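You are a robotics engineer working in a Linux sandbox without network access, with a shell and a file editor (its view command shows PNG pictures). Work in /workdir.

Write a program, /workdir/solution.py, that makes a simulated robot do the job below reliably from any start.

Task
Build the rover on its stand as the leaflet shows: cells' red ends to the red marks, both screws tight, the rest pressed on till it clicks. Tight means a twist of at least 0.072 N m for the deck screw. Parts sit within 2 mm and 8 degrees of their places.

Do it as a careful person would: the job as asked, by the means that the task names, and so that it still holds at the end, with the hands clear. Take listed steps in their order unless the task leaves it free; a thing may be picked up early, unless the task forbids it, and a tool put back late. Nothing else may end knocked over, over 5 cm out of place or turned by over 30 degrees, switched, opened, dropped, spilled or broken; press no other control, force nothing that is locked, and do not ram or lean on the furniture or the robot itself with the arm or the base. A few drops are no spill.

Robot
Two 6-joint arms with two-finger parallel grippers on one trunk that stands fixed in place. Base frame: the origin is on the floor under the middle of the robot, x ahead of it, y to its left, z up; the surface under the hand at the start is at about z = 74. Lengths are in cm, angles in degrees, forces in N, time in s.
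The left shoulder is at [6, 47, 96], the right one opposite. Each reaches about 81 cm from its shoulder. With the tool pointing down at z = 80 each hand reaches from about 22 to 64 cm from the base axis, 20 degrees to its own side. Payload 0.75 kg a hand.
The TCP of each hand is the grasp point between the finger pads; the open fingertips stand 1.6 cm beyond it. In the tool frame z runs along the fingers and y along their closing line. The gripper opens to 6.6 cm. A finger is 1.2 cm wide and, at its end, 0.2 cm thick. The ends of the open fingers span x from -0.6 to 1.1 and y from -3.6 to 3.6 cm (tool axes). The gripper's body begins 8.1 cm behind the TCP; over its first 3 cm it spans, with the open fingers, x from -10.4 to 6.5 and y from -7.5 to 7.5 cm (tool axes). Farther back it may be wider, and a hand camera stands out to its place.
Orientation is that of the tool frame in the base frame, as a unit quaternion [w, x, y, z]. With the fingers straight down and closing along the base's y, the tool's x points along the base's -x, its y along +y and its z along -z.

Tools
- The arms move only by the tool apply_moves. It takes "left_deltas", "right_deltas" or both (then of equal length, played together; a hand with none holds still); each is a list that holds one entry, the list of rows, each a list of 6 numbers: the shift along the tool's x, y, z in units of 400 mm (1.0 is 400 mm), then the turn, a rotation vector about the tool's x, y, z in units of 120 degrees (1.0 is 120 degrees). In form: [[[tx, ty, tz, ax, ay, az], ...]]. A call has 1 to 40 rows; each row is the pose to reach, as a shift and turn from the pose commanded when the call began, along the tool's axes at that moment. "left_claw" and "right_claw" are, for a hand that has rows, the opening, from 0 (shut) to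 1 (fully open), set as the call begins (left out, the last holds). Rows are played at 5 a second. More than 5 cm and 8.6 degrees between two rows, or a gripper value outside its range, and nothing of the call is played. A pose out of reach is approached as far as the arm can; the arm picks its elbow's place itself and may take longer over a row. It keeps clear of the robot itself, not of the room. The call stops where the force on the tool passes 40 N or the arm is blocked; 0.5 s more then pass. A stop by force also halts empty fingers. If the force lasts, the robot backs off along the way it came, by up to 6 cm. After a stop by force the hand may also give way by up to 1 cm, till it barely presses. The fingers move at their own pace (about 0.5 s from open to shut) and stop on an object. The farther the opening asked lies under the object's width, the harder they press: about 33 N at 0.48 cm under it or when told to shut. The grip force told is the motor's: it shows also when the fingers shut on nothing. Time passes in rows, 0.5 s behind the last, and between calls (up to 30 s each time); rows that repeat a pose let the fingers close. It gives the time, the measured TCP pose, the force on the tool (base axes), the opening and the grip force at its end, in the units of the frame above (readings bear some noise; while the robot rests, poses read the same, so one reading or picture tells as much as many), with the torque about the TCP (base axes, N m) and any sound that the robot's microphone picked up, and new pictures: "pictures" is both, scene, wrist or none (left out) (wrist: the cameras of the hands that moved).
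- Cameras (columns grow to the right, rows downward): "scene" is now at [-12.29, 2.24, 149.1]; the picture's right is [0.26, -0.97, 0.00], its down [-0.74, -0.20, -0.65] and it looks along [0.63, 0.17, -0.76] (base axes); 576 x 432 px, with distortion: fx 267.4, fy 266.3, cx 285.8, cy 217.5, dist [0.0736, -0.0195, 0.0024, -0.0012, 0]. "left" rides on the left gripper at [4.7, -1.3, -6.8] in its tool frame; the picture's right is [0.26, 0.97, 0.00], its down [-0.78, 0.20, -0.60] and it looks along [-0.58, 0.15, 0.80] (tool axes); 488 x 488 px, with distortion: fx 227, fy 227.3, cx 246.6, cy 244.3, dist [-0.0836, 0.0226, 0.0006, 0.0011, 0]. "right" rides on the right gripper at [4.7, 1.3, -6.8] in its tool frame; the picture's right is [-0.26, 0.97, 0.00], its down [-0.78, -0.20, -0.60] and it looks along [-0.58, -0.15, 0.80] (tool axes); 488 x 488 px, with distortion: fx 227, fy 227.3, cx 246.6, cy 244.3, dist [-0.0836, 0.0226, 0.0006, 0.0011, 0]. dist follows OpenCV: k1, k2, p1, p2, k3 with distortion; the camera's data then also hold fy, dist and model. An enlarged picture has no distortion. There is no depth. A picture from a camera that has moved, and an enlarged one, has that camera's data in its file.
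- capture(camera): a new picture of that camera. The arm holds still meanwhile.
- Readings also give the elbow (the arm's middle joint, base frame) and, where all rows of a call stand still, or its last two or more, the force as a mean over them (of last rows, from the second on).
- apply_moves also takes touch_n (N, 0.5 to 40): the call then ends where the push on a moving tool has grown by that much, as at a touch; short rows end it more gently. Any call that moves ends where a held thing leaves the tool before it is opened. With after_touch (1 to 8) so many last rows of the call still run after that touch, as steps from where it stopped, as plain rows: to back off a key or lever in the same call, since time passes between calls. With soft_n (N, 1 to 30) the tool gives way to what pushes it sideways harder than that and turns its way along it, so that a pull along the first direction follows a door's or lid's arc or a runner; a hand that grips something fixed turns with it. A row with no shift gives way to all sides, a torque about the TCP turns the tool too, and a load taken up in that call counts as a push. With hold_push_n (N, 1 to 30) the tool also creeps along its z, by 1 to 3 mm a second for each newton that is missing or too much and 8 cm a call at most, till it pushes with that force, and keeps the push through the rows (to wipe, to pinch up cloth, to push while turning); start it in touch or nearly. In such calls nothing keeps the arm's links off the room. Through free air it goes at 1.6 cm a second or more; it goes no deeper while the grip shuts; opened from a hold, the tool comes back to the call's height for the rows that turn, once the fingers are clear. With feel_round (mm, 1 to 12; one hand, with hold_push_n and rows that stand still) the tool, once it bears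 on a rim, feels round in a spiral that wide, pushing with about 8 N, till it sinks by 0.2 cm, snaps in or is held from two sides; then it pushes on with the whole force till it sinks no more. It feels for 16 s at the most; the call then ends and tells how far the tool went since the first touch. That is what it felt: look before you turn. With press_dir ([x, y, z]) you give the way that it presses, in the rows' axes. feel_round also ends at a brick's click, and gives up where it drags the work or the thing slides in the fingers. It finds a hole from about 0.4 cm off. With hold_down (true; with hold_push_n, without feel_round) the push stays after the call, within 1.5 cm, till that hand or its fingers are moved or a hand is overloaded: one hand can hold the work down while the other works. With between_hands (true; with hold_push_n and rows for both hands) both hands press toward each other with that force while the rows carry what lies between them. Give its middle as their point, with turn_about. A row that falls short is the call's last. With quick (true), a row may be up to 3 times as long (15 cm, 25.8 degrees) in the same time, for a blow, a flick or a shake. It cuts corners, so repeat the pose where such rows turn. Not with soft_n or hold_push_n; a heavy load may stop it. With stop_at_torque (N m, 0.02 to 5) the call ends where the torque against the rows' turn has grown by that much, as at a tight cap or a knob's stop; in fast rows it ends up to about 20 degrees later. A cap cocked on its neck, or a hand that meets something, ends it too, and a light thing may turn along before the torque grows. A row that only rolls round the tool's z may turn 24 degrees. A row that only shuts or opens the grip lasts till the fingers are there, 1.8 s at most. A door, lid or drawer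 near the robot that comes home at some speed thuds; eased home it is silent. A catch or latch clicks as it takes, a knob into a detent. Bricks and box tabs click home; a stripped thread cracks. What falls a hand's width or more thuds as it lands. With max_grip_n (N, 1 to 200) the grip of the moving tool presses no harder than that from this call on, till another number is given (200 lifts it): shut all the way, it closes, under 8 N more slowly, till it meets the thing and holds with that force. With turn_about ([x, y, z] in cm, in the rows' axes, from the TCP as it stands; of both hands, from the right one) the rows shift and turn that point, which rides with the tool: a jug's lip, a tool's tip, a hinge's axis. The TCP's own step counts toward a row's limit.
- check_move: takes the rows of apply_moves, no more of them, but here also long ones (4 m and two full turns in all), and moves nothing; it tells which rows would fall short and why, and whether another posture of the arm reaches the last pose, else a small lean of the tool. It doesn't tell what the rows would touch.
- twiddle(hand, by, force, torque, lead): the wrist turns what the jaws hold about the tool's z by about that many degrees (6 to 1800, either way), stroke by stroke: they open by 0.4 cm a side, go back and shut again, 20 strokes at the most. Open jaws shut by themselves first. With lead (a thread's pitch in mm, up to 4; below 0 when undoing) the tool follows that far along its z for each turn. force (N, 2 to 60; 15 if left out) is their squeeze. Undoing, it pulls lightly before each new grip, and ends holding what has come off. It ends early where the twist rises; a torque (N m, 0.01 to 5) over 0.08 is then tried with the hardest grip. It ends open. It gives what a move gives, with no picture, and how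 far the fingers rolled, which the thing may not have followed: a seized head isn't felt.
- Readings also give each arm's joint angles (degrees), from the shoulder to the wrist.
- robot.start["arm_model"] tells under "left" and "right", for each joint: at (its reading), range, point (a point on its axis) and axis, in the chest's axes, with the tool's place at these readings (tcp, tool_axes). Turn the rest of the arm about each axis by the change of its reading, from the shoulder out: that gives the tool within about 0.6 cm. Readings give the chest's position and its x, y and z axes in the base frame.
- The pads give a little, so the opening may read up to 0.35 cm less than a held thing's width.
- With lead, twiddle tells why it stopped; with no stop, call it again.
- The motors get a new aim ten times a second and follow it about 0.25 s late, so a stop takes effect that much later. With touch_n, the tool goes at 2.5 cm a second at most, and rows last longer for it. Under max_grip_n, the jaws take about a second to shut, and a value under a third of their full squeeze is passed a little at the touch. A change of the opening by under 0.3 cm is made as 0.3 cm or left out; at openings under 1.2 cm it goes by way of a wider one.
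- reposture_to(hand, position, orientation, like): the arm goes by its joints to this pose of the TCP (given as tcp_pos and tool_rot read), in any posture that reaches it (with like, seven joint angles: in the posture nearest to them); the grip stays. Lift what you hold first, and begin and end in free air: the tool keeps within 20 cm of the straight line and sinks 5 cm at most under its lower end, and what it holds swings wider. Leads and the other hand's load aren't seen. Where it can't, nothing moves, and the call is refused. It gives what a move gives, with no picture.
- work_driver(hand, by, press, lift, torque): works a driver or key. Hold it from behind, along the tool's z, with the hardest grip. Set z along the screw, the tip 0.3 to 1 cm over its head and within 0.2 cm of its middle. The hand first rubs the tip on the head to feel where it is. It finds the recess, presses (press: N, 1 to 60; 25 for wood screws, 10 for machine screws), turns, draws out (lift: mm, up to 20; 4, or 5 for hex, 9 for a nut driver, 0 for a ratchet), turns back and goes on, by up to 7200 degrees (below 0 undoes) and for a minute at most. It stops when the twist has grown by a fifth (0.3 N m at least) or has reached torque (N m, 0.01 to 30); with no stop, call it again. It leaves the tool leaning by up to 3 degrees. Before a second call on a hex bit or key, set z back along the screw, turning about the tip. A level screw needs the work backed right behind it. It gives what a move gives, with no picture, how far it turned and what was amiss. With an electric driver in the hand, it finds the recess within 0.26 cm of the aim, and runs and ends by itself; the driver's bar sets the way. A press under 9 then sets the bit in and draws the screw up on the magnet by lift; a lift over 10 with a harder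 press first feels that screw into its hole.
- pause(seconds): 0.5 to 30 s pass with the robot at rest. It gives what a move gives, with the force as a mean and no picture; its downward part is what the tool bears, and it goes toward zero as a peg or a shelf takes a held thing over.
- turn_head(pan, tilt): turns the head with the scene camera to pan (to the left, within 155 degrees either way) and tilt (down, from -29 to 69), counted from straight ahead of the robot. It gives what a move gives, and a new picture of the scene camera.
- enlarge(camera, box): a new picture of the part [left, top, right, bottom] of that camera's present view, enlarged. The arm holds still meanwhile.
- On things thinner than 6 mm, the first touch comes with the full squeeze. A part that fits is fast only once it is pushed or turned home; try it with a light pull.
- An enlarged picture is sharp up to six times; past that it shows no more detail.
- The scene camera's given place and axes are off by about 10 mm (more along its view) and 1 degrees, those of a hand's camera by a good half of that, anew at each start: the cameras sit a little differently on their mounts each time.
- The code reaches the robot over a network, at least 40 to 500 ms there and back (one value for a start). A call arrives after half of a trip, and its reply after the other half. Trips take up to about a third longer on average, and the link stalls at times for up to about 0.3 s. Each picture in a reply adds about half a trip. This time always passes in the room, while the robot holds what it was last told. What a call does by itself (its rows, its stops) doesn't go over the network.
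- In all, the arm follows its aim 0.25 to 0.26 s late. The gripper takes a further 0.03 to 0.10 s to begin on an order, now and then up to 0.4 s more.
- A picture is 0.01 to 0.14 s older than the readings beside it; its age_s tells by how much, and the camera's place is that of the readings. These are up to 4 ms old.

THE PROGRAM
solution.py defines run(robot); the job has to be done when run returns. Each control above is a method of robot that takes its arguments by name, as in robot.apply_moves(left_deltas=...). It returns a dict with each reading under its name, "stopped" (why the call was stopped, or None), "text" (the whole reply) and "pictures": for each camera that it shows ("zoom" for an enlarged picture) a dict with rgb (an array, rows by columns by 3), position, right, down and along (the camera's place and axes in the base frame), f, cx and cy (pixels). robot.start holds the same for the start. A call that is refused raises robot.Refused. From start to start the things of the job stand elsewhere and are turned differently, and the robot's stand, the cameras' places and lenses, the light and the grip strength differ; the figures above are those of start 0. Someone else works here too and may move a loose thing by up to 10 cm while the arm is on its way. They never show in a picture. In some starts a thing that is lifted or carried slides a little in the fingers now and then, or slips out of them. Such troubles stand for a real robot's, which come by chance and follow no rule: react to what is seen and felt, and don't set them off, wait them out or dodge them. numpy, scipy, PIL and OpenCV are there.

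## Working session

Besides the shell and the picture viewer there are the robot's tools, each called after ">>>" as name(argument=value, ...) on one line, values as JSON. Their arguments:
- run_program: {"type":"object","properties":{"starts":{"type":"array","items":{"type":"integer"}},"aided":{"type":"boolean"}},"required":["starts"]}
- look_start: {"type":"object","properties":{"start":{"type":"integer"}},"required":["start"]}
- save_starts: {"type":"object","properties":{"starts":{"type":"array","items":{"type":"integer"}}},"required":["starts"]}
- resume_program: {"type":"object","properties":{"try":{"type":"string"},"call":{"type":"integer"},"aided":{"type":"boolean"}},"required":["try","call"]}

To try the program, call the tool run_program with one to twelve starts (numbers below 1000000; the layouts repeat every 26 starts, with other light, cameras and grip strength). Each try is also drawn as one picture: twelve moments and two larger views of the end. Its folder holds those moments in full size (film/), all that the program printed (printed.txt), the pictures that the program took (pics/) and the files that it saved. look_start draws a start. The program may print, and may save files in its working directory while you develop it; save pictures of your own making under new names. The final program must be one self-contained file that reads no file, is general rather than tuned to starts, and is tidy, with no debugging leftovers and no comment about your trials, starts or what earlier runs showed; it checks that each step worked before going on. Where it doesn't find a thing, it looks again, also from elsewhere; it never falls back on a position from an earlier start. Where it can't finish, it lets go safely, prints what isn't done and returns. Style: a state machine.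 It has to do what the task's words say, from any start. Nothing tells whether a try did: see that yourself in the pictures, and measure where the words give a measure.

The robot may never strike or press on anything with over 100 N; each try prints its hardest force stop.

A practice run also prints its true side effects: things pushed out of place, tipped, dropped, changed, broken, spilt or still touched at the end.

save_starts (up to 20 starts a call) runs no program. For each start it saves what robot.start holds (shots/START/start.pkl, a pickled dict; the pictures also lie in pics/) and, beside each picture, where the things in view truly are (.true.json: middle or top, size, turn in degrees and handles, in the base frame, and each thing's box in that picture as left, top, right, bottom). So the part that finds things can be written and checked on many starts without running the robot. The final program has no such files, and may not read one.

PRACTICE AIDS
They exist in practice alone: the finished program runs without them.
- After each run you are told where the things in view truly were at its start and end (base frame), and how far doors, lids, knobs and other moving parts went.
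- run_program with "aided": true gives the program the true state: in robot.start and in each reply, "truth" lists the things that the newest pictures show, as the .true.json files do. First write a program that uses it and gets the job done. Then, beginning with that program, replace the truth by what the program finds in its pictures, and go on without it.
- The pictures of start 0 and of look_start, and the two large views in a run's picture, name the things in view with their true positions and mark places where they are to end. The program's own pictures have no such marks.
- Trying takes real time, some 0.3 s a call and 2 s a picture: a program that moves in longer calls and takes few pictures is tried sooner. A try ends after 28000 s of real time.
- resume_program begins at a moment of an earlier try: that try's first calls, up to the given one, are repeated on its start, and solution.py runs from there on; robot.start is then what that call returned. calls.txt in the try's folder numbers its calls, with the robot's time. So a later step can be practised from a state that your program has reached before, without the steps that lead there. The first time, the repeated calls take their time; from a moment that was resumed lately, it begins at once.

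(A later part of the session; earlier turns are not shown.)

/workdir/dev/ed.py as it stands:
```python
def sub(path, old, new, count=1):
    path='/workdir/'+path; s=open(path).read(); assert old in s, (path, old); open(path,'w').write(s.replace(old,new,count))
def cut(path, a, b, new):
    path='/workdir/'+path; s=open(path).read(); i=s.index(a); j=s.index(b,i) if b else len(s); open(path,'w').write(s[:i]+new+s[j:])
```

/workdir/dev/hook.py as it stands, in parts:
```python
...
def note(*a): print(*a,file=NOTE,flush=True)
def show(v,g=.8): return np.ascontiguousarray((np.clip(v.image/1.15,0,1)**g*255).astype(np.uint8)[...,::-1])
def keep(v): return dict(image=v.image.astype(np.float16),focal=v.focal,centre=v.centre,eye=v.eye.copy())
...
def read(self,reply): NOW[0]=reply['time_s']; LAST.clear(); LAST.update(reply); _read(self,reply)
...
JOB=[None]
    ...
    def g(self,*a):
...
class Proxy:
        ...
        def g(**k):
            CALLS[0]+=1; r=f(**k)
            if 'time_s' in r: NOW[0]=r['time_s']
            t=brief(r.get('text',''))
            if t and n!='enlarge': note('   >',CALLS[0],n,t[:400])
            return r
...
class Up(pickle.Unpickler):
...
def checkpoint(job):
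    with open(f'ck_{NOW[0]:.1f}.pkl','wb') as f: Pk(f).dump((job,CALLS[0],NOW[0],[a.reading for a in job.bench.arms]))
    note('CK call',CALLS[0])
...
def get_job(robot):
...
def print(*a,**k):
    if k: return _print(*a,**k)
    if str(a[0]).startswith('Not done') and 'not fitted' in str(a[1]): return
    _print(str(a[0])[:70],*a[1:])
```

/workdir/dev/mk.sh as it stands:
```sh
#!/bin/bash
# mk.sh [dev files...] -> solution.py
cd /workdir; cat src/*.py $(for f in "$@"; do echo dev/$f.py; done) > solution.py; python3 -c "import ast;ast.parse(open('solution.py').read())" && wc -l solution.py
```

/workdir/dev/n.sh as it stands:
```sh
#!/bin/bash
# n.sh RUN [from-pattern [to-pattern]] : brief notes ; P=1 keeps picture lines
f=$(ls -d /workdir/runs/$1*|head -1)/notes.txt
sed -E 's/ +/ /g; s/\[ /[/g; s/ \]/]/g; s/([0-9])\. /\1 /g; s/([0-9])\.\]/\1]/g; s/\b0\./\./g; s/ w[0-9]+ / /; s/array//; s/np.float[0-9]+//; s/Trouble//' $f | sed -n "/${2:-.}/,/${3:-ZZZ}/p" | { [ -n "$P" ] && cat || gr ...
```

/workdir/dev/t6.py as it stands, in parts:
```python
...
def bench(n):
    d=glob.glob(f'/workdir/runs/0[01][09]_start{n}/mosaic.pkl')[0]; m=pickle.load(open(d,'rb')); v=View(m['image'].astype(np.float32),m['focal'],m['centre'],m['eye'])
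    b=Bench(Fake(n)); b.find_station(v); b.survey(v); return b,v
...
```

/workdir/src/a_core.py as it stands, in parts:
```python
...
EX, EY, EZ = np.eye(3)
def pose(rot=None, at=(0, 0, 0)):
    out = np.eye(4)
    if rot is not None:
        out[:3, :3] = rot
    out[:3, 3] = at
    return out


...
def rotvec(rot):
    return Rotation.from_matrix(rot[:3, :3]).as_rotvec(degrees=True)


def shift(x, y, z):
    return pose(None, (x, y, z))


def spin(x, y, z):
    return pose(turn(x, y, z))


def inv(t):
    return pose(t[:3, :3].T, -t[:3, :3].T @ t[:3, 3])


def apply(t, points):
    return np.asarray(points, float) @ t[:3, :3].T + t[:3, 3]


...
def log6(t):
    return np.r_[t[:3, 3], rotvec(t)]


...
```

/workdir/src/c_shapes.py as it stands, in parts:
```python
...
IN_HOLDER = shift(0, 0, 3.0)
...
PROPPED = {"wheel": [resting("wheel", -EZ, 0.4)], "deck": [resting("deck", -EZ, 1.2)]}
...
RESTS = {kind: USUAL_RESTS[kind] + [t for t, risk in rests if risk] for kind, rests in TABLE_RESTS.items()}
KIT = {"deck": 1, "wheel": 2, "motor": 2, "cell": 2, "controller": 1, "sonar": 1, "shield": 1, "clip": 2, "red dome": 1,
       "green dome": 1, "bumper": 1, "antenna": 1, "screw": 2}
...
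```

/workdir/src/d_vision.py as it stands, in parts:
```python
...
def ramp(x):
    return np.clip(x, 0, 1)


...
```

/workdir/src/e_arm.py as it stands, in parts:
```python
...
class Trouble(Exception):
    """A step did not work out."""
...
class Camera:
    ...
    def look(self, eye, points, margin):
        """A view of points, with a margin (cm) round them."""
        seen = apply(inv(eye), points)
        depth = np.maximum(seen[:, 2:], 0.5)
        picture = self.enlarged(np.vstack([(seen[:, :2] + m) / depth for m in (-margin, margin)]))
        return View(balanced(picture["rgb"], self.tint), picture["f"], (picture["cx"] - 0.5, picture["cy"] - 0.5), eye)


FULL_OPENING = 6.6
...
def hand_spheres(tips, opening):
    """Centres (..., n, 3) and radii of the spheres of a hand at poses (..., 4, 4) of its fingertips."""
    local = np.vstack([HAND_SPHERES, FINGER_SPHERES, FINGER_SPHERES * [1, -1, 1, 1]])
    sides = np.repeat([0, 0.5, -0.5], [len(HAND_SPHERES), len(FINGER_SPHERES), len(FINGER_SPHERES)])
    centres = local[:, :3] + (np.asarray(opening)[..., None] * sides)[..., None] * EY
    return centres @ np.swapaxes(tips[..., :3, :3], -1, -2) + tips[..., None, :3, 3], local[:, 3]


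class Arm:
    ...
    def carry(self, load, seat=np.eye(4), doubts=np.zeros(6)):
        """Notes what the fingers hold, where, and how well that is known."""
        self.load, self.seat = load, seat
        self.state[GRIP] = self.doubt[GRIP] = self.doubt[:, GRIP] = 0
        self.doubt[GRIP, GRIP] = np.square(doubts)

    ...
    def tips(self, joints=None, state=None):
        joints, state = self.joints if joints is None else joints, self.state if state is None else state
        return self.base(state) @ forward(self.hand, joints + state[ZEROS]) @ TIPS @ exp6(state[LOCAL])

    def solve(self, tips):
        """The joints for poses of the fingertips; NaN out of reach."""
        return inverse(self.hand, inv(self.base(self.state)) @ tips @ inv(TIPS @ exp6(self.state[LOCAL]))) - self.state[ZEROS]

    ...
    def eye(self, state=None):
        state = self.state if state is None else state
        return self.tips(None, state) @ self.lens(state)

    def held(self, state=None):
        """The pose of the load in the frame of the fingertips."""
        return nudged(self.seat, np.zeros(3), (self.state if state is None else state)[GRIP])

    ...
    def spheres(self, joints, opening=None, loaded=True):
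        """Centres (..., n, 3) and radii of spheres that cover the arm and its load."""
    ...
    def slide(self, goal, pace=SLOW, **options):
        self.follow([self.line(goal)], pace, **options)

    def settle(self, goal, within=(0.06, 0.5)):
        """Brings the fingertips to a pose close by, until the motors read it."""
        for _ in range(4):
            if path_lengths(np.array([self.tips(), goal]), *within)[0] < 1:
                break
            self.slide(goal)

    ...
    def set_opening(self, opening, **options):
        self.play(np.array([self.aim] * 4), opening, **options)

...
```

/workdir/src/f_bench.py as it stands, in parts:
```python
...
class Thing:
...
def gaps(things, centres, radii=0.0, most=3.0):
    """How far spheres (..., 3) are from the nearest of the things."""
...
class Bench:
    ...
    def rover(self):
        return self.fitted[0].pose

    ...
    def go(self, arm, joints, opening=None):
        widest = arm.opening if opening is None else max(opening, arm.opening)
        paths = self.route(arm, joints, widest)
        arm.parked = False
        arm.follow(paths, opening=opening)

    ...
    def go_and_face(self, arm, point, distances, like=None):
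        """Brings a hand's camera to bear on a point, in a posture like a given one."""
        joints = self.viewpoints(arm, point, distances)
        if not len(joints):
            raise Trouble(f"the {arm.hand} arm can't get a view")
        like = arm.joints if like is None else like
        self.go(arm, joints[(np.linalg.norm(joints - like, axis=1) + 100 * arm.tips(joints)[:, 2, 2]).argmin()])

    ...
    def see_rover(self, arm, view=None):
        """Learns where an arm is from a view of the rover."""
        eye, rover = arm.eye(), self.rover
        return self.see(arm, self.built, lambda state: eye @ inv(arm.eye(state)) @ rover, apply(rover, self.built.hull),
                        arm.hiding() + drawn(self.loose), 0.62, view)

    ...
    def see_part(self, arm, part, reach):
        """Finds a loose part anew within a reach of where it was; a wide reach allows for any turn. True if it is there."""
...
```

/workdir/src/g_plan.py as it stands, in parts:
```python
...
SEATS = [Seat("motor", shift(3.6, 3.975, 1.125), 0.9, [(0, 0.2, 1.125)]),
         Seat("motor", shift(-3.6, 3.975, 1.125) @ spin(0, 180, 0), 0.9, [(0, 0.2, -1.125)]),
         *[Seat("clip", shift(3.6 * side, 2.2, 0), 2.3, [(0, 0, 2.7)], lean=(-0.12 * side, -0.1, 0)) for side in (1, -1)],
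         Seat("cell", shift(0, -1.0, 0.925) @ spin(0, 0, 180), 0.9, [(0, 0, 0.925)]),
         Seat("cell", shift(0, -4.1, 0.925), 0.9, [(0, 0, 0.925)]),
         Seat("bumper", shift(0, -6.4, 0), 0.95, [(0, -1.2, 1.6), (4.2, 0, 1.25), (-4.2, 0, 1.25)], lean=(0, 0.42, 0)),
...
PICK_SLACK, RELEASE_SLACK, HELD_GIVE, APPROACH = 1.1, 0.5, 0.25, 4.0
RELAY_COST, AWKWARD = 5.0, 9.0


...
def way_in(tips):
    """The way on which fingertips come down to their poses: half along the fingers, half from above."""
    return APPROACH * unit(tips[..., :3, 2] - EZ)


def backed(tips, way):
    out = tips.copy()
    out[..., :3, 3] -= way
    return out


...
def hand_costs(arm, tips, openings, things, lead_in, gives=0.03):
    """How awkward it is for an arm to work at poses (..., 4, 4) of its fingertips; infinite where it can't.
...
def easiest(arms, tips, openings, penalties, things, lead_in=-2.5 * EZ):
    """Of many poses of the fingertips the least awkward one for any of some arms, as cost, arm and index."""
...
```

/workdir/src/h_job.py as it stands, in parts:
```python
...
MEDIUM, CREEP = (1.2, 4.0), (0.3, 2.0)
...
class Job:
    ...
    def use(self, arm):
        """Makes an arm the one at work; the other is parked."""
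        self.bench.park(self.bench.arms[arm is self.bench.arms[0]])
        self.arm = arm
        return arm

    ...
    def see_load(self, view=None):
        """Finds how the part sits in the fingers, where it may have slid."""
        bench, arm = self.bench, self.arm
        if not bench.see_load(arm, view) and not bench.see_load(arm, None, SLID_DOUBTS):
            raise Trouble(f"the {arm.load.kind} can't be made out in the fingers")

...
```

View /workdir/v/a.png

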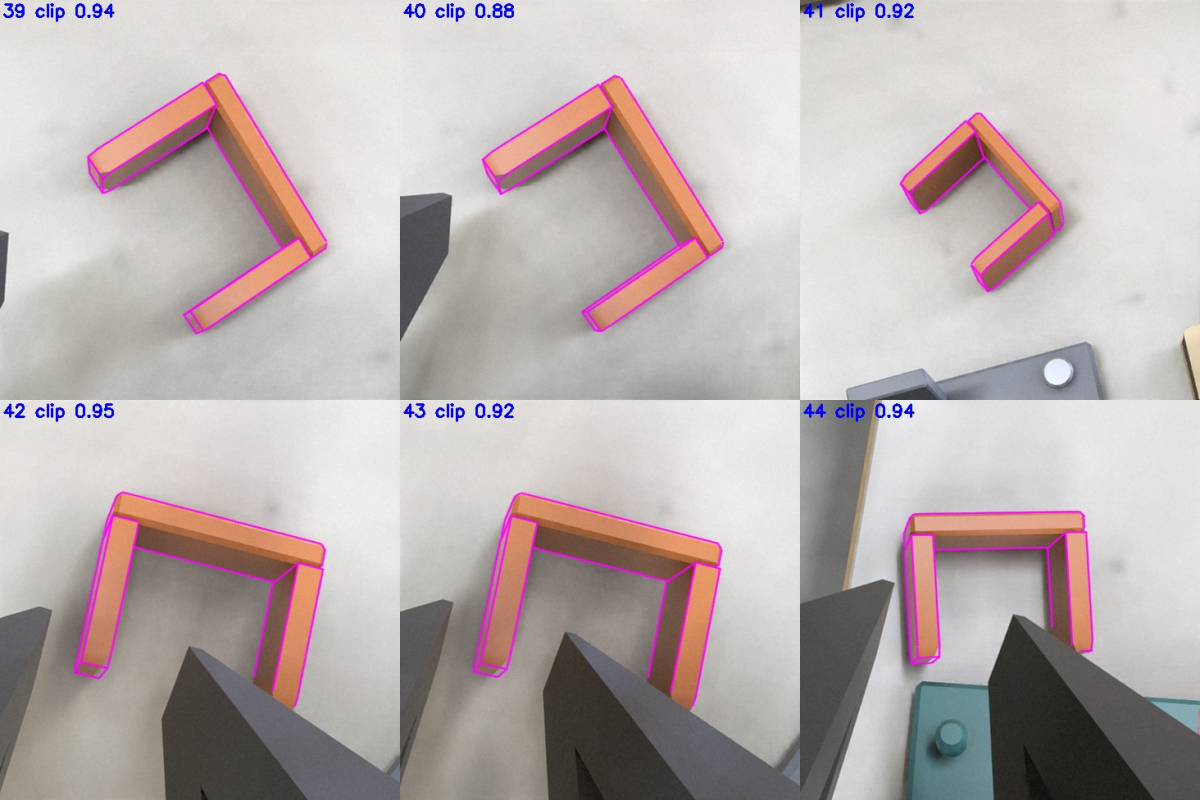

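View /workdir/runs/021_start2/film.png

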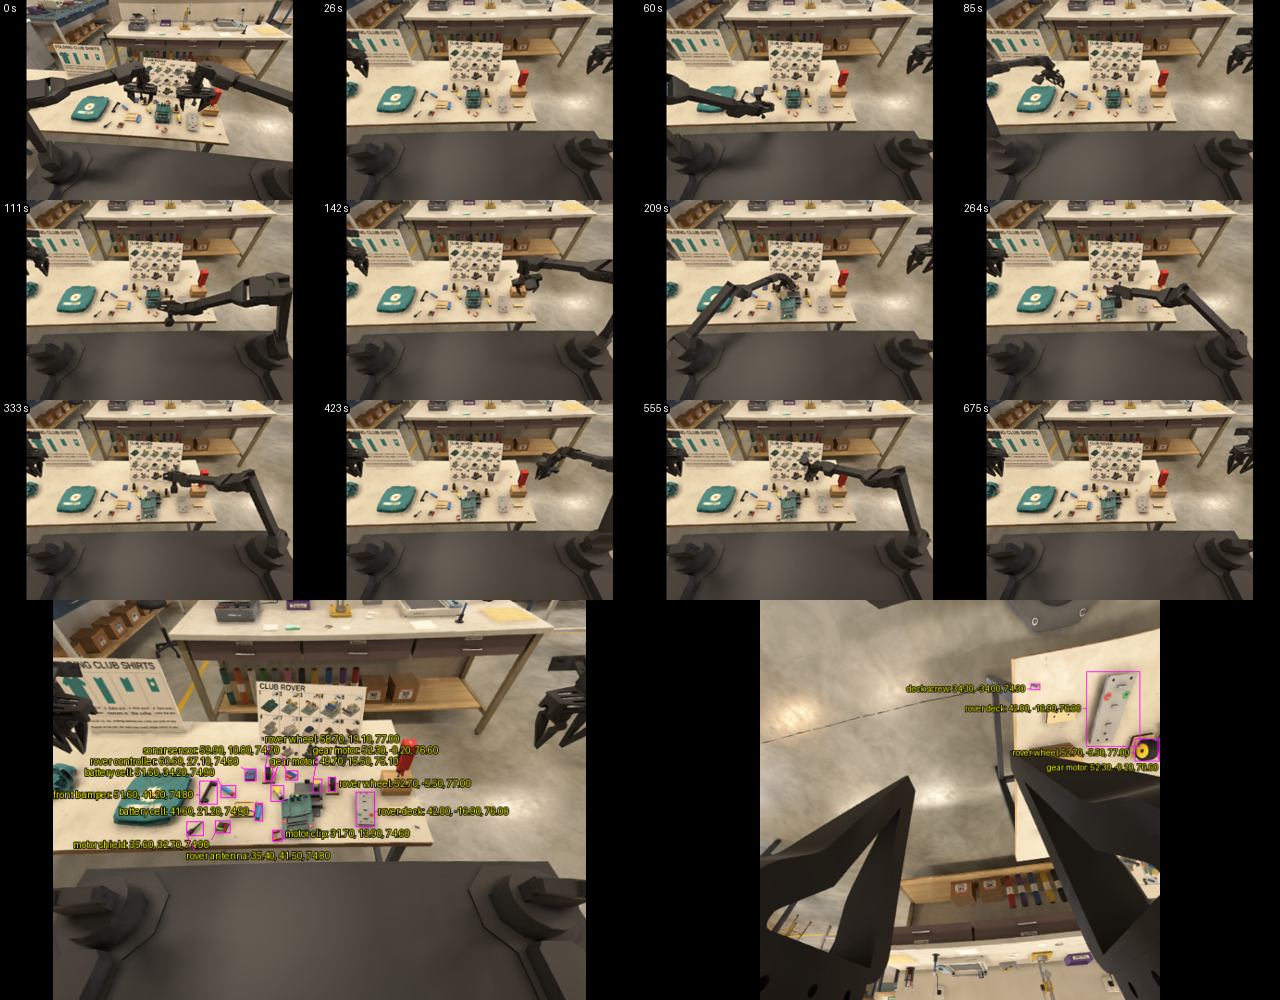

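```bash
cd /workdir && cat dev/t16.py | head -20; cat > dev/ck.py <<'E'
# exec'd helper: load a checkpoint offline
import os,sys,glob
_cwd=os.getcwd(); os.makedirs('/tmp/w',exist_ok=True); os.chdir('/tmp/w')
exec(''.join(open(f).read() for f in sorted(glob.glob('/workdir/src/*.py')))+open('/workdir/dev/hook.py').read())
os.chdir(_cwd); print=_print
def load(run,t):
    fs=sorted(glob.glob(f'/workdir/runs/{run}*/ck_*.pkl'),key=lambda f:abs(float(f.split('ck_')[1][:-4])-t))
    job=Up(open(fs[0],'rb')).load()[0]; JOB[0]=job; QUIET[0]=True; return job
E
cat > dev/t22.py <<'E'
exec(open('/workdir/dev/ck.py').read())
job=load('021_start2',141.6); b=job.bench; a=b.arms[0]
T=np.loadtxt('/workdir/runs/021_start2/torque.txt')
calls=[l.split() for l in open('/workdir/runs/021_start2/calls.txt')]
ap=[c for c in calls if c[-1]=='apply_moves']
print(len(T),len(ap),b.rover[:3,3])
for c,r in zip(ap,T):
    if 92<=int(c[0])<=109:
        a=b.arms[int(r[0])]; q=r[7:13]; t=a.tips(q); cs,rad=a.spheres(q,6.6); g=gaps(b.fitted,cs,rad,9.)
        print(c[0],c[1],int(r[0]),t[:3,3].round(1),'z',t[:3,2].round(2),'x',t[:3,0].round(2),'miss',(r[1:7]-q).round(1),'F',r[13:16].round(),'gap',g.min().round(1),g.argmin())
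E
python3 dev/t22.py
```

```text
import sys; args=sys.argv[1:]; __name__='m'
exec(open('/workdir/dev/t6.py').read())
P=np.array(list(itertools.product(range(16,58,3),range(-120,121,6),range(0,360,10))))
R=np.array([spin(0,0,w)@spin(0,180-t,0)@spin(0,0,r) for t,w,r in P]); ims=[]
for n,kind in zip(args[::2],args[1::2]):
  b,v=bench(n)
  for a in b.arms: a.parked=True
  part=max([p for p in b.loose if kind in p.kind],key=lambda p:min(norm(p.centre-SHOULDER[h]) for h in HANDS)); T=shift(*part.centre)@R; print(n,kind,part.centre,b.rover[:2,3])
  for a in b.arms:
    q=a.solve(T); ok=np.nonzero((joint_margin(q)>0)&(abs(T[:,2,1])<.3))[0]
    if not len(ok): continue
    c,r=a.spheres(q[ok],2.5,False); th=b.things([part]); G=np.array([gaps([t],c[:,r>0],r[r>0]) for t in th]+[c[:,r>0,2]-r[r>0]-74]); room=G.min((0,2))
    print(a.hand,len(ok),(room>0).sum(),(room>.5).sum())
    for i in np.argsort(-room)[:2]: w=np.unravel_index(G[:,i].argmin(),G[:,i].shape); print('  ',P[ok[i]],round(room[i],2),(th+[part])[w[0]].kind,w[1],'margin',joint_margin(q[ok[i]]).round(1),'ytilt',T[ok[i]][2,1].round(2))
  im=show(v); u=v.pixels(part.centre[None])[0].astype(int); cv2.circle(im,tuple(u),40,(255,0,255)); ims.append(im[max(u[1]-100,0):][:300,u[0]-280:u[0]+280])
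sheet(ims,2)
177 179 [47.1   4.09 76.8 ]
92 161.5 1 [ 32.2 -50.  110.3] z [ 0.02  0.02 -1.  ] x [-1.   -0.08 -0.02] miss [-0.1 -1.3 -1.   0.1  0.2  0.4] F [ 1.  1. -5.] gap 9.0 0
93 169.5 0 [57.8  1.1 77.5] z [ 0.48 -0.25 -0.84] x [ 0.78 -0.32  0.54] miss [ 0.1 -1.   0.1  0.1 -0.7 -0. ] F [-13.  12.   3.] gap 1.1 30
95 171.7 0 [58.6  0.4 75.6] z [ 0.49 -0.27 -0.83] x [ 0.77 -0.32  0.55] miss [-0.1 -0.7 -0.6  0.2 -0.2 -0.3] F [-12.   9.   4.] gap 0.2 8
97 174.1 0 [59.   0.1 74.6] z [ 0.49 -0.27 -0.83] x [ 0.77 -0.31  0.56] miss [-0.1 -0.4 -0.7  0.4  0.2 -0.4] F [-13.  12.   5.] gap 0.2 8
98 175.7 0 [59.   0.1 74.6] z [ 0.49 -0.27 -0.83] x [ 0.77 -0.32  0.56] miss [-0.2 -0.5  0.3  0.4  0.1 -0.1] F [-4.  3.  6.] gap 0.2 8
99 177.3 0 [58.9  0.1 74.6] z [ 0.49 -0.27 -0.83] x [ 0.77 -0.32  0.56] miss [-0.1 -3.1 -0.   0.3 -0.1  0.2] F [ 18. -16.  -5.] gap 0.2 8
100 178.9 0 [59.   0.1 74.6] z [ 0.49 -0.27 -0.83] x [ 0.77 -0.31  0.56] miss [ 0.2 -0.5 -0.4 -0.  -0.1  0.3] F [-14.  13.   6.] gap 0.2 8
101 180.5 0 [59.   0.1 74.6] z [ 0.49 -0.27 -0.83] x [ 0.77 -0.32  0.56] miss [ 0.2 -3.2  0.4 -0.3 -0.3  0.5] F [ 16. -14.  -4.] gap 0.2 8
102 182.3 0 [59.4  0.2 75.7] z [ 0.5  -0.27 -0.82] x [ 0.76 -0.31  0.57] miss [ 0.4 -2.3  0.1  0.3 -0.2 -0.1] F [ 0.  2. -4.] gap 0.2 8
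104 184.1 0 [59.4  0.2 75.7] z [ 0.5  -0.27 -0.82] x [ 0.76 -0.3   0.57] miss [ 0.  -1.9 -0.3 -0.  -0.1 -0.1] F [ 4. -3. -3.] gap 0.2 8
105 186.5 0 [58.3  0.9 79. ] z [ 0.5  -0.27 -0.82] x [ 0.77 -0.3   0.56] miss [ 0.1 -3.5 -0.2  0.   0.1 -0.1] F [ 16. -14.  -6.] gap 1.5 112
106 188.9 0 [50.9  0.7 85.2] z [ 0.64  0.   -0.77] x [ 0.67 -0.5   0.55] miss [ 0.1 -3.3  0.3 -0.6 -0.2  0.5] F [ 12. -14.  -4.] gap 3.7 13
108 197.4 0 [60.6  3.6 78.3] z [ 0.31 -0.54 -0.78] x [ 0.34 -0.71  0.62] miss [-0.1 -0.6 -0.6  0.3  0.   0. ] F [-15.   8.   4.] gap -0.6 60
109 204.0 0 [60.9  2.9 76. ] z [ 0.31 -0.54 -0.79] x [ 0.34 -0.71  0.62] miss [ 0.2 -0.2 -1.  -0.1  0.   0.3] F [-10.   6.   3.] gap -1.5 60
```

```bash
cd /workdir && sed -n 1,171p src/a_core.py | grep -v '^$' | sed -n 75,135p; ls shots; cat dev/t6.py | head -24
```

```text
    wrist = elbow + fore[..., 2] * FOREARM
    tool = np.zeros(q.shape[:-1] + (4, 4))
    tool[..., :3, :3] = fore @ axis_turns(1, q[..., 4]) @ axis_turns(2, q[..., 5])
    tool[..., :3, 3] = wrist + tool[..., :3, 2] * HAND_LENGTH
    tool[..., 3, 3] = 1
    return elbow, wrist, fore, tool
def forward(hand, joints):
    return links(hand, joints)[3]
def inverse(hand, tool):
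    """Joint angles (..., 6) for tool poses; NaN where the arm is too short."""
    rot = tool[..., :3, :3]
    w = tool[..., :3, 3] - rot[..., 2] * HAND_LENGTH - SHOULDER[hand]
    radius, upper = np.hypot(w[..., 0], w[..., 1]), norm(UPPER_ARM)
    cos = (radius ** 2 + w[..., 2] ** 2 - upper ** 2 - FOREARM ** 2) / (2 * upper * FOREARM)
    bend = np.arccos(np.where(abs(cos) <= 1, cos, np.nan))
    lean = np.arctan2(radius, w[..., 2]) - np.arctan2(FOREARM * np.sin(bend), upper + FOREARM * np.cos(bend))
    waist, kink = np.arctan2(w[..., 1], w[..., 0]), np.arctan2(UPPER_ARM[0], UPPER_ARM[2])
    fore = axis_turns(2, np.degrees(waist)) @ axis_turns(1, np.degrees(lean + bend))
    m = np.swapaxes(fore, -1, -2) @ rot
    q = [waist, lean - kink, bend + kink, np.arctan2(m[..., 1, 2], m[..., 0, 2]),
         np.arccos(np.clip(m[..., 2, 2], -1, 1)), np.arctan2(m[..., 2, 1], -m[..., 2, 0])]
    return np.degrees(np.stack(q, -1)) * MIRROR[hand]
def joint_margin(joints):
    """Degrees to the nearest joint limit; negative outside the limits or out of reach."""
    return np.nan_to_num(np.minimum(joints - JOINT_LOW, JOINT_HIGH - joints), nan=-99.0).min(-1)
def joint_torques(hand, joints, point, force):
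    """The torques (N m) with which the joints give a force (N) at a point of the tool's frame."""
    elbow, wrist, fore, tool = links(hand, joints)
    waist = np.radians(joints[..., 0] * MIRROR[hand][0])
    across = np.stack([-np.sin(waist), np.cos(waist), 0 * waist], -1)
    at = tool[..., :3, :3] @ point + tool[..., :3, 3]
    axes = (EZ, across, across, fore[..., 2], fore[..., 1], tool[..., :3, 2])
    pivots = (SHOULDER[hand], SHOULDER[hand], elbow, wrist, wrist, wrist)
    return np.stack([(a * np.cross(at - p, force)).sum(-1) for a, p in zip(axes, pivots)], -1) * MIRROR[hand] / 100
def rates(function, values, point, indices=None):
    """How a pose, seen at one of its points, steps with each of the values that it depends on."""
    now, out = function(values), np.zeros((6, len(values)))
    for k in range(len(values)) if indices is None else indices:
        out[:, k] = step_to(now, function(values + 0.01 * (np.arange(len(values)) == k)), point) / 0.01
    return out
def path_lengths(poses, shift_unit, turn_unit):
    """The lengths of the steps between poses, counted in the larger of their shifts and turns."""
    shifts = np.linalg.norm(np.diff(poses[:, :3, 3], axis=0), axis=1)
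    cos = (np.einsum("nij,nij->n", poses[1:, :3, :3], poses[:-1, :3, :3]) - 1) / 2
    return np.maximum(shifts / shift_unit, np.degrees(np.arccos(np.clip(cos, -1, 1))) / turn_unit)
0
1
10
11
12
2
3
4
5
6
7
8
9
exec(open('/workdir/dev/s.py').read())
class Fake:
    def __init__(s,n): s.start=pickle.load(open(f'/workdir/shots/{n}/start.pkl','rb'))
def bench(n):
    d=glob.glob(f'/workdir/runs/0[01][09]_start{n}/mosaic.pkl')[0]; m=pickle.load(open(d,'rb')); v=View(m['image'].astype(np.float32),m['focal'],m['centre'],m['eye'])
    b=Bench(Fake(n)); b.find_station(v); b.survey(v); return b,v
if __name__=='__main__':
  ims=[]
  for n in sys.argv[1:]:
    t0=time.time(); b,v=bench(n); T=json.load(open(glob.glob(f'/workdir/shots/{n}/pics/*scene*.true.json')[0]))['things']
    E=[]; lost=[]
    for t in T:
        k=t['name'].split()[-1].replace('sensor','sonar'); c=[x for x in b.loose if k in x.kind]
        d=min([x.centre-t['centre'] for x in c],key=norm,default=np.full(3,9.)); E.append(d)
    E=np.array(E); m=np.median(E,0); lost=[t['name'] for t,e in zip(T,E) if norm(e-m)>1.6]
    print(n,round(time.time()-t0),'off',m,'lost',lost,'missing',{k:b.missing(k) for k in KIT if b.missing(k)},'leaf',log6(inv(b.rover)@b.fixtures[4].pose)[[0,1,5]],'rover',b.rover[:2,3],[round(float(v.hsv[tuple(v.pixels(apply(b.rover,p)).astype(int)[::-1])][0])) for p in((-4.9,-1.5,0),(4.9,-4.6,0))] )
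    im=show(v)
    for t in b.things()[3:]: draw(im,v,t.shape,t.pose)
    g=np.dstack(np.meshgrid(np.arange(0,2040,8),np.arange(0,1000,8))).reshape(-1,2); 
    for u in g[abs(b.inside(v.ground(g,74)))<.3]: cv2.circle(im,tuple(map(int,u)),2,(0,200,0),-1)
    ims.append(cv2.resize(im[:900],None,fx=.48,fy=.48,interpolation=cv2.INTER_AREA))
  sheet(ims[:6],2)
```

```bash
cd /workdir && grep -n "JOINT_LOW\|^UPPER\|^SHOULDER\|HAND_LENGTH =" src/a_core.py | head; ls runs/*/mosaic.pkl; cat > dev/t23.py <<'E'
import sys; args=sys.argv[1:]; __name__='m'
exec(open('/workdir/dev/t6.py').read())
out={}
for n in range(13):
    b,v=bench(n); out[n]=(b.rover,b.holder.pose,b.fixtures[4].pose)
    print(n,'rover',b.rover[:2,3].round(),round(rotvec(b.rover)[2]),'holder',b.holder.pose[:2,3].round(),round(rotvec(b.holder.pose)[2]),flush=True)
pickle.dump(out,open('/workdir/dev/stations.pkl','wb'))
E
timeout 550 python3 dev/t23.py
```

```text
91:SHOULDER = {"left": np.array([6.0, 47.0, 96.0]), "right": np.array([6.0, -47.0, 96.0])}
93:UPPER_ARM, FOREARM, HAND_LENGTH = np.array([5.955, 0, 30.0]), 30.0, 19.97
94:JOINT_LOW = np.array([-170.0, -100, 16, -165, 9, -170])
145:    return np.nan_to_num(np.minimum(joints - JOINT_LOW, JOINT_HIGH - joints), nan=-99.0).min(-1)
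runs/009_start1/mosaic.pkl
runs/010_start0/mosaic.pkl
runs/010_start10/mosaic.pkl
runs/010_start11/mosaic.pkl
runs/010_start12/mosaic.pkl
runs/010_start2/mosaic.pkl
runs/010_start3/mosaic.pkl
runs/010_start4/mosaic.pkl
runs/010_start5/mosaic.pkl
runs/010_start6/mosaic.pkl
runs/010_start7/mosaic.pkl
runs/010_start8/mosaic.pkl
runs/010_start9/mosaic.pkl
0 rover [36. 13.] -91 holder [ 41. -22.] -83
1 rover [47. -6.] -90 holder [ 51. -41.] -90
2 rover [47.  4.] -89 holder [ 53. -30.] -89
3 rover [49. -8.] -91 holder [ 62. -40.] -105
4 rover [48. 16.] -89 holder [ 51. -17.] -87
5 rover [ 42. -22.] -90 holder [ 56. -51.] -56
6 rover [43. 11.] -90 holder [ 47. -23.] -102
7 rover [41.  9.] -89 holder [ 47. -24.] -125
8 rover [49.  3.] -89 holder [ 65. -28.] -74
9 rover [46.  3.] -90 holder [ 47. -30.] -84
10 rover [43.  9.] -90 holder [ 47. -26.] -90
11 rover [47.  5.] -90 holder [ 51. -30.] -90
12 rover [46.  5.] -90 holder [ 49. -29.] -93
```

```bash
cd /workdir && sed -n 95p src/a_core.py; cat > dev/t24.py <<'E'
exec(open('/workdir/dev/ck.py').read())
S=pickle.load(open('/workdir/dev/stations.pkl','rb'))
job=load('021_start2',141.6); b=job.bench; a=b.arms[1]; a.state[:]=0
for n,(R,H,L) in S.items():
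    things=b.fixtures[:3]+[Thing('chassis',R),Thing('leaflet',L),Thing('holder',H)]+[Thing(s.kind,R@s.pose) for s in SEATS[:8]]
    D=H@IN_HOLDER; row=[]
    for flip in (180,0):
      for tilt in (0,20,35,50,65,80,95):
        best=np.inf
        for yaw in (0,90,180,270):
          for z in (12,14,16,18):
            g=shift(0,0,z)@spin(0,0,yaw)@spin(0,180-tilt,0)@spin(0,0,flip)@shift(0,0,1.2)
            if gaps([Thing('driver',np.eye(4))],*hand_spheres(g,4.4)).min()<-0.03: continue
            c=hand_costs(a,(D@g)[None],6.6,things,-7*EZ)[0]
            for s in SEATS[8:10]:
                T=np.array([R@s.pose@spin(0,0,y)@g for y in range(0,360,10)])
                c+=hand_costs(a,T,4.2,things,-2.5*EZ).min()
            best=min(best,c)
        row.append(best)
    print(n,' '.join(f'{c:4.0f}' for c in row))
E
python3 dev/t24.py
```

```text
JOINT_HIGH = np.array([170.0, 69.5, 172, 165, 123, 170])
0  inf  inf    1    1    1    3   10  inf  inf    6   13   13   13   14
1  inf    0    0    1    1    3   10  inf    1    6   13   13   13   14
2  inf  inf    0    1    1    3   10  inf  inf    6   13   13   13   14
3  inf    0    0    1    1    3   10  inf    1    6   13   13   13   14
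4  inf  inf  inf  inf  inf    5   13  inf  inf  inf  inf  inf   15   16
5    0    0    0    1    1    3   10    0    1    6   13   13   13   14
6  inf  inf  inf    1    1    3   10  inf  inf  inf   13   13   13   14
7  inf  inf    1    1    1    3   10  inf  inf    6   13   13   13   14
8  inf  inf  inf  inf  inf  inf  inf  inf  inf  inf   13  inf  inf  inf
9  inf  inf    0    1    1    3   10  inf  inf    6   13   13   13   14
10  inf  inf    3    1    1    3   10  inf  inf  inf   13   13   13   14
11  inf  inf    2    1    1    3   10  inf  inf  inf   13   13   13   14
12  inf  inf    0    1    1    3   10  inf  inf    6   13   13   13   14
```

```bash
cd /workdir && cat > /tmp/p.py <<'E'
exec(open('/workdir/dev/ed.py').read())
sub('/workdir/src/c_shapes.py','''KIT = {"deck"''','''RESTS["holder"], RESTS["driver"], PROPPED["driver"] = [np.eye(4)], [IN_HOLDER], [IN_HOLDER]
KIT = {"deck"''')
open('/workdir/src/g_plan.py','a').write('''

def driving_pose(bench, arm, grasp, head):
    """The easiest pose of the driver with its bit on a screw's head, and its cost."""
    poses = np.array([shift(*head) @ spin(0, 0, yaw) for yaw in range(0, 360, 5)])
    cost, _, best = easiest([arm], poses @ grasp, DRIVER_WIDTH, 0, bench.things([bench.driver]))
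    return poses[best or 0], cost


def driver_grasp(bench, heads):
    """An arm and a grasp on the driver's side with which it gets to the screws, and from which its camera sees the bit."""
    found = []
    for arm, yaw, tilt, height, bite in itertools.product(bench.arms, range(0, 360, 90), range(40, 95, 10), (11.5, 13.5),
                                                          (0.9, 1.5)):
        grasp = shift(0, 0, height) @ spin(0, 0, yaw) @ spin(0, 180 - tilt, 0) @ spin(0, 0, 180) @ shift(0, 0, bite)
        eye = apply(grasp, arm.mount[:3, 3])
        cost = hand_costs(arm, (bench.driver.pose @ grasp)[None], FULL_OPENING, bench.things(), -DRIVER_LIFT * EZ)[0]
        cost += 8 * ramp((0.33 - abs(eye[:2]).max() / eye[2]) / 0.1) + (1.5 - bite) + 2 * (yaw % 180 > 0)
        for head in heads:
            cost += driving_pose(bench, arm, grasp, head)[1] if cost < np.inf else 0
        found.append((cost, arm, grasp))
    cost, arm, grasp = min(found, key=lambda option: option[0])
    if cost == np.inf:
        raise Trouble("there is no way to bring the driver to the screws")
    return arm, grasp
''')
sub('/workdir/src/g_plan.py','''RELAY_COST, AWKWARD = 5.0, 9.0''','''RELAY_COST, AWKWARD = 5.0, 9.0
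DRIVER_WIDTH, DRIVER_LIFT = 4.2, 6.0''')
E
python3 /tmp/p.py; cat > dev/e12.py <<'E'
def snap(job,name,pts,margin=1.5,arm=None):
    a=arm or job.arm; v=a.camera.look(a.eye(),np.array(pts),margin); cv2.imwrite(name+'.jpg',show(v)); pickle.dump(keep(v),open(name+'.pkl','wb')); return v
def run(robot):
    job,_=get_job(robot); b=job.bench; QUIET[0]=False
    heads=[apply(b.rover@s.pose,s.spots[0]) for s in SEATS[8:10]]
    arm,grasp=driver_grasp(b,heads); job.use(arm); d=b.driver
    note('grasp',arm.hand,log6(grasp),d.pose[:3,3])
    tips=d.pose@grasp
    b.go(arm,arm.solve(backed(tips,2.5*way_in(tips))),FULL_OPENING)
    note(b.see_part(arm,d,1.5),b.see_part(arm,b.holder,1.5),log6(inv(b.holder.pose)@d.pose))
    for share in (1,0):
        tips=d.pose@grasp; arm.slide(backed(tips,share*way_in(tips)),MEDIUM)
        note(b.see_part(arm,d,0.8),b.see_part(arm,b.holder,0.8),log6(inv(b.holder.pose)@d.pose))
    arm.settle(d.pose@grasp,(0.1,1)); arm.set_opening(0); note('opening',arm.opening)
    arm.carry(d,inv(grasp)); b.fixtures.remove(d); b.see_load(arm)
    F=lambda:np.array(LAST[arm.hand+'_wrist_force'])
    arm.weight=3.0
    arm.slide(shift(0,0,DRIVER_LIFT)@arm.tips(),(0.8,3)); note('lifted',F(),arm.bias)
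    b.see_load(arm); t=arm.tips()@arm.held(); snap(job,'lifted',[t[:3,3]],2)
    other=b.arms[0]
    head=heads[0]; goal=driving_pose(b,arm,inv(arm.held()),head)[0]
    b.go(arm,arm.solve(shift(0,0,2)@goal@inv(arm.held())))
    b.see_load(arm); b.see_rover(arm); snap(job,'over',[head],2)
    b.go_and_face(other,head+3*EZ,(12,16)); b.see_rover(other)
    snap(job,'side0',[head,head+12*EZ],1.5,other)
    snap(job,'side1',[head,head+3*EZ],1,other)
    note('tip',(arm.tips()@arm.held())[:3,3],head)
    pickle.dump(arm.tips()@arm.held(),open('dpose.pkl','wb'))
    checkpoint(job)
E
dev/mk.sh hook e12
```

```text
2418 solution.pyTraceback (most recent call last):
  File "/tmp/p.py", line 2, in <module>
    sub('/workdir/src/c_shapes.py','''KIT = {"deck"''','''RESTS["holder"], RESTS["driver"], PROPPED["driver"] = [np.eye(4)], [IN_HOLDER], [IN_HOLDER]
    ~~~^^^^^^^^^^^^^^^^^^^^^^^^^^^^^^^^^^^^^^^^^^^^^^^^^^^^^^^^^^^^^^^^^^^^^^^^^^^^^^^^^^^^^^^^^^^^^^^^^^^^^^^^^^^^^^^^^^^^^^^^^^^^^^^^^^^^^^^^^^^^^^
    KIT = {"deck"''')
    ^^^^^^^^^^^^^^^^^
  File "<string>", line 2, in sub
FileNotFoundError: [Errno 2] No such file or directory: '/workdir//workdir/src/c_shapes.py'
```

>>> resume_program(try="021_start0", call=452)

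```text
start 0: the program crashed; ended at 866 s after 0 calls; force stops 0; side effects: none; picture: runs/023_start0/film.png
truly, at the start (base frame, cm): gear motor middle [32.2, 27.4, 75.1], turned -171.0 degrees; gear motor middle [39.6, 2.3, 75.1], turned 159.0 degrees; battery cell middle [41.0, 26.0, 74.9], turned -168.0 degrees; battery cell middle [50.4, 44.7, 74.9], turned 89.0 degrees; rover deck middle [43.3, -8.3, 76.0], turned -85.0 degrees; motor clip middle [28.3, 0.4, 74.6], turned 22.0 degrees; motor clip middle [51.9, 8.1, 74.6], turned -146.0 degrees; front bumper middle [44.9, 46.8, 74.8], turned -106.0 degrees; deck screw middle [22.5, -2.2, 74.3], turned -131.0 degrees; deck screw middle [28.7, -6.8, 74.3], turned -122.0 degrees; rover controller middle [44.0, 36.2, 74.8], turned -58.0 degrees; motor shield middle [61.7, 41.8, 74.9], turned -172.0 degrees; sonar sensor middle [51.5, 15.6, 74.7], turned 140.0 degrees; lamp dome middle [52.3, -22.1, 74.6], turned 103.0 degrees; lamp dome middle [56.0, -12.6, 74.6], turned 141.0 degrees; rover antenna middle [36.9, 51.7, 74.8], turned -56.0 degrees
truly, at the end (base frame, cm): gear motor middle [41.6, 17.8, 78.1], turned 176.0 degrees; gear motor middle [41.0, 9.3, 78.4], turned 176.0 degrees; battery cell middle [33.3, 14.1, 77.9], turned -94.0 degrees; battery cell middle [36.3, 13.9, 78.0], turned 86.0 degrees; rover deck middle [37.6, 13.9, 81.1], turned -94.0 degrees; motor clip middle [39.8, 17.2, 78.4], turned 86.0 degrees; motor clip middle [39.3, 10.1, 78.6], turned 87.0 degrees; front bumper middle [30.6, 14.2, 77.9], turned -94.0 degrees; deck screw middle [31.3, 16.1, 80.9], turned 91.0 degrees; rover controller middle [51.9, 37.5, 74.8], turned -67.0 degrees; motor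 shield middle [61.7, 41.8, 74.9], turned -172.0 degrees; sonar sensor middle [51.5, 15.6, 74.7], turned 140.0 degrees; lamp dome middle [52.3, -22.1, 74.6], turned 103.0 degrees; lamp dome middle [56.0, -12.6, 74.6], turned 141.0 degrees; rover antenna middle [36.9, 51.7, 74.8], turned -56.0 degrees; rover wheel middle [50.0, 26.0, 77.0], turned -176.0 degrees
Traceback (most recent call last):
  File "solution.py", line 2395, in run
    arm,grasp=driver_grasp(b,heads); job.use(arm); d=b.driver
              ^^^^^^^^^^^^
NameError: name 'driver_grasp' is not defined
```

```bash
cd /workdir && cat dev/ed.py && sed -i "s#sub('/workdir/src#sub('src#" /tmp/p.py && grep -c driver_grasp src/g_plan.py; python3 /tmp/p.py && grep -c driver_grasp src/g_plan.py && dev/mk.sh hook e12
```

```text
def sub(path, old, new, count=1):
    path='/workdir/'+path; s=open(path).read(); assert old in s, (path, old); open(path,'w').write(s.replace(old,new,count))
def cut(path, a, b, new):
    path='/workdir/'+path; s=open(path).read(); i=s.index(a); j=s.index(b,i) if b else len(s); open(path,'w').write(s[:i]+new+s[j:])
0
1
2445 solution.py
```

>>> resume_program(try="021_start0", call=424)

```text
start 0: the program ran to its end; ended at 858 s after 25 calls; force stops 0; side effects: rover tools power is still touched; picture: runs/024_start0/film.png
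truly, at the start (base frame, cm): gear motor middle [32.2, 27.4, 75.1], turned -171.0 degrees; gear motor middle [39.6, 2.3, 75.1], turned 159.0 degrees; battery cell middle [41.0, 26.0, 74.9], turned -168.0 degrees; battery cell middle [50.4, 44.7, 74.9], turned 89.0 degrees; rover deck middle [43.3, -8.3, 76.0], turned -85.0 degrees; motor clip middle [28.3, 0.4, 74.6], turned 22.0 degrees; motor clip middle [51.9, 8.1, 74.6], turned -146.0 degrees; front bumper middle [44.9, 46.8, 74.8], turned -106.0 degrees; deck screw middle [22.5, -2.2, 74.3], turned -131.0 degrees; deck screw middle [28.7, -6.8, 74.3], turned -122.0 degrees; rover controller middle [44.0, 36.2, 74.8], turned -58.0 degrees; motor shield middle [61.7, 41.8, 74.9], turned -172.0 degrees; sonar sensor middle [51.5, 15.6, 74.7], turned 140.0 degrees; lamp dome middle [52.3, -22.1, 74.6], turned 103.0 degrees; lamp dome middle [56.0, -12.6, 74.6], turned 141.0 degrees; rover antenna middle [36.9, 51.7, 74.8], turned -56.0 degrees
truly, at the end (base frame, cm): gear motor middle [41.7, 18.0, 78.1], turned 178.0 degrees; gear motor middle [41.4, 9.5, 78.4], turned 178.0 degrees; battery cell middle [33.4, 14.1, 77.9], turned -92.0 degrees; battery cell middle [36.5, 13.9, 77.9], turned 88.0 degrees; rover deck middle [37.8, 13.9, 81.1], turned -92.0 degrees; motor clip middle [39.9, 17.4, 78.4], turned 88.0 degrees; front bumper middle [30.7, 14.1, 77.8], turned -92.0 degrees; deck screw middle [28.7, -6.8, 74.3], turned -122.0 degrees; rover controller middle [51.9, 37.5, 74.8], turned -67.0 degrees; motor shield middle [61.7, 41.8, 74.9], turned -172.0 degrees; sonar sensor middle [51.5, 15.6, 74.7], turned 140.0 degrees; lamp dome middle [56.0, -12.6, 74.6], turned 141.0 degrees; rover antenna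 middle [36.9, 51.7, 74.8], turned -56.0 degrees; rover wheel middle [50.0, 26.0, 77.0], turned -176.0 degrees; rover wheel middle [50.4, 0.8, 77.0], turned -156.0 degrees; electric cross screwdriver middle [31.4, 15.8, 96.9], turned -89.0 degrees
```

```bash
cd /workdir && P=1 dev/n.sh 024_start0 | tr ';' '\n' | cut -c1-150; python3 - <<'E'
import cv2,numpy as np,glob
d='/workdir/runs/024_start0/'
fs=[d+'o/%04d.jpg'%n for n in (1,2,5,7)]+[d+x+'.jpg' for x in ('lifted','over','side0','side1')]
ims=[cv2.resize(cv2.imread(f),(400,400),interpolation=cv2.INTER_AREA) for f in fs]
cv2.imwrite('v/a.png',np.vstack([np.hstack(ims[:4]),np.hstack(ims[4:])]))
E
dev/n.sh 021_start0 'CK call 309' 'CK call 424' | cut -c1-900
```

```text
resumed /workdir/runs/021_start0/ck_808.9.pkl 809.2 [([.04, -.01, -.02]), array([.29, .03, -.71])]
grasp right [-1.48 0 11.24 -0 -100 -0] [40.57 -21.9 76.56]
 #1 driver .83 sh0.94 [-.2 .44 .31 -.67 -.25 -.49] n37 r1.5 .2s
 #2 holder .81 sh0.81 [-.14 .24 .53 -.42 .55 .3] n37 r1.5 .1s
True True [-.07 .01 2.87 .25 -.58 -.76]
 #3 driver .77 sh0.95 [.05 -.11 .09 .2 .33 -1.61] n1 r0.8 .1s
 #4 holder .85 sh0.65 [-.01 -.03 -.06 -.34 .78 -.01] n1 r0.8 .1s
True True [-.03 0 2.95 -.06 -.35 -2.36]
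 #5 driver .79 sh0.81 [-.04 -.07 .19 1.3 .12 2.8] n1 r0.8 .1s
 #6 holder .84 sh0.63 [.16 -0 .07 .45 -1.65 0] n1 r0.8 .1s
True True [-.21 -.19 3.14 -.04 .95 .45]
opening 4.16
 #7 driver .71 sh0.83 [-.01 .02 .02 .42 -.34 -.54] n7 r1.0 .1s
 #8 driver .72 sh0.83 [.01 .03 0 .13 -.39 -.99] n25 r1.0 .3s
lifted [.8 -.2 -8.7] [.04 .1 -.47 -.13 -.06 .16]
 #9 driver .72 sh0.86 [0 -0 .01 .09 0 -.02] n7 r1.0 .2s
 #10 driver .73 sh0.86 [0 -0 .01 .08 -0 -.03] n25 r1.0 .3s
 #11 driver .77 sh0.85 [-0 -.01 .01 .05 -.03 .17] n7 r1.0 .1s
 #12 driver .77 sh0.85 [-0 -.01 .01 .05 -.03 .17] n25 r1.0 .3s
 #13 built .70 sh0.36 [-.06 -.18 .23 -1.87 -1.04 -1.88] n7 r0.7 .3s
 #14 built .70 sh0.36 [-.05 -.18 .23 -1.87 -1.03 -1.88] n25 r0.7 .7s
 #15 built .65 sh1.00 [.01 -.05 .29 -1.79 -1.33 -.09] n7 r0.7 .3s
 #16 built .66 sh1.00 [.01 -.05 .29 -1.79 -1.33 -.09] n25 r0.7 .8s
tip [30.14 14.85 83.91] [30.08 14.77 81.68]
CK449

CK309;
pick t594 bumper left cost 4.8 bumper tilt 10>10 w0.625 at [44 46 75];insert t614 bumper; R 0: m [-1 2 11] .3 #118; R 8: m [-1 6 4] .2 #118; R 14: m [-2 11 1] .2 #118; R 19: m [-2 11 -4] .3 #118; R 24: m [-4 12 -5] .4 #118; check False (.92, ([.02, .01, .12, .71, -.26, -.07]));
poke t643 bumper; P 8 [-4 0 -8] ; P 14 [-5 2 -11] ; P 19 [-8 6 -11] ; P 24 [-11 13 -12] ; P 8 [-14 14 -18] ; P 14 [-16 19 -30] ; P 19 [-15 20 -31] ; P 24 [-17 22 -33] ; P 8 [-7 3 -25] ; P 14 [-8 6 -30] ; P 19 [-13 -4 -50] ; P 24 [-15 -4 -51] ;CK366;
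pick t708 deck left cost 7.5 deck tilt 40>40 w5.79 at [42 -10 76];insert t736 deck; R 0: m [11 7 45] .8 #130; R caught: m [18 -5 52] 5.5 #133; R 0: m [4 14 76] 1.1 #135; R caught: m [-6 -8 75] 1.4 #138; R 0: m [26 25 90] 1.1 #140; R caught: m [24 37 94] 1.5 #143; R 0: m [-14 -7 6] .6 #145; check False (.92, ([-.08, -.08, .07, .81, -1.13, .07]));CK424;
```

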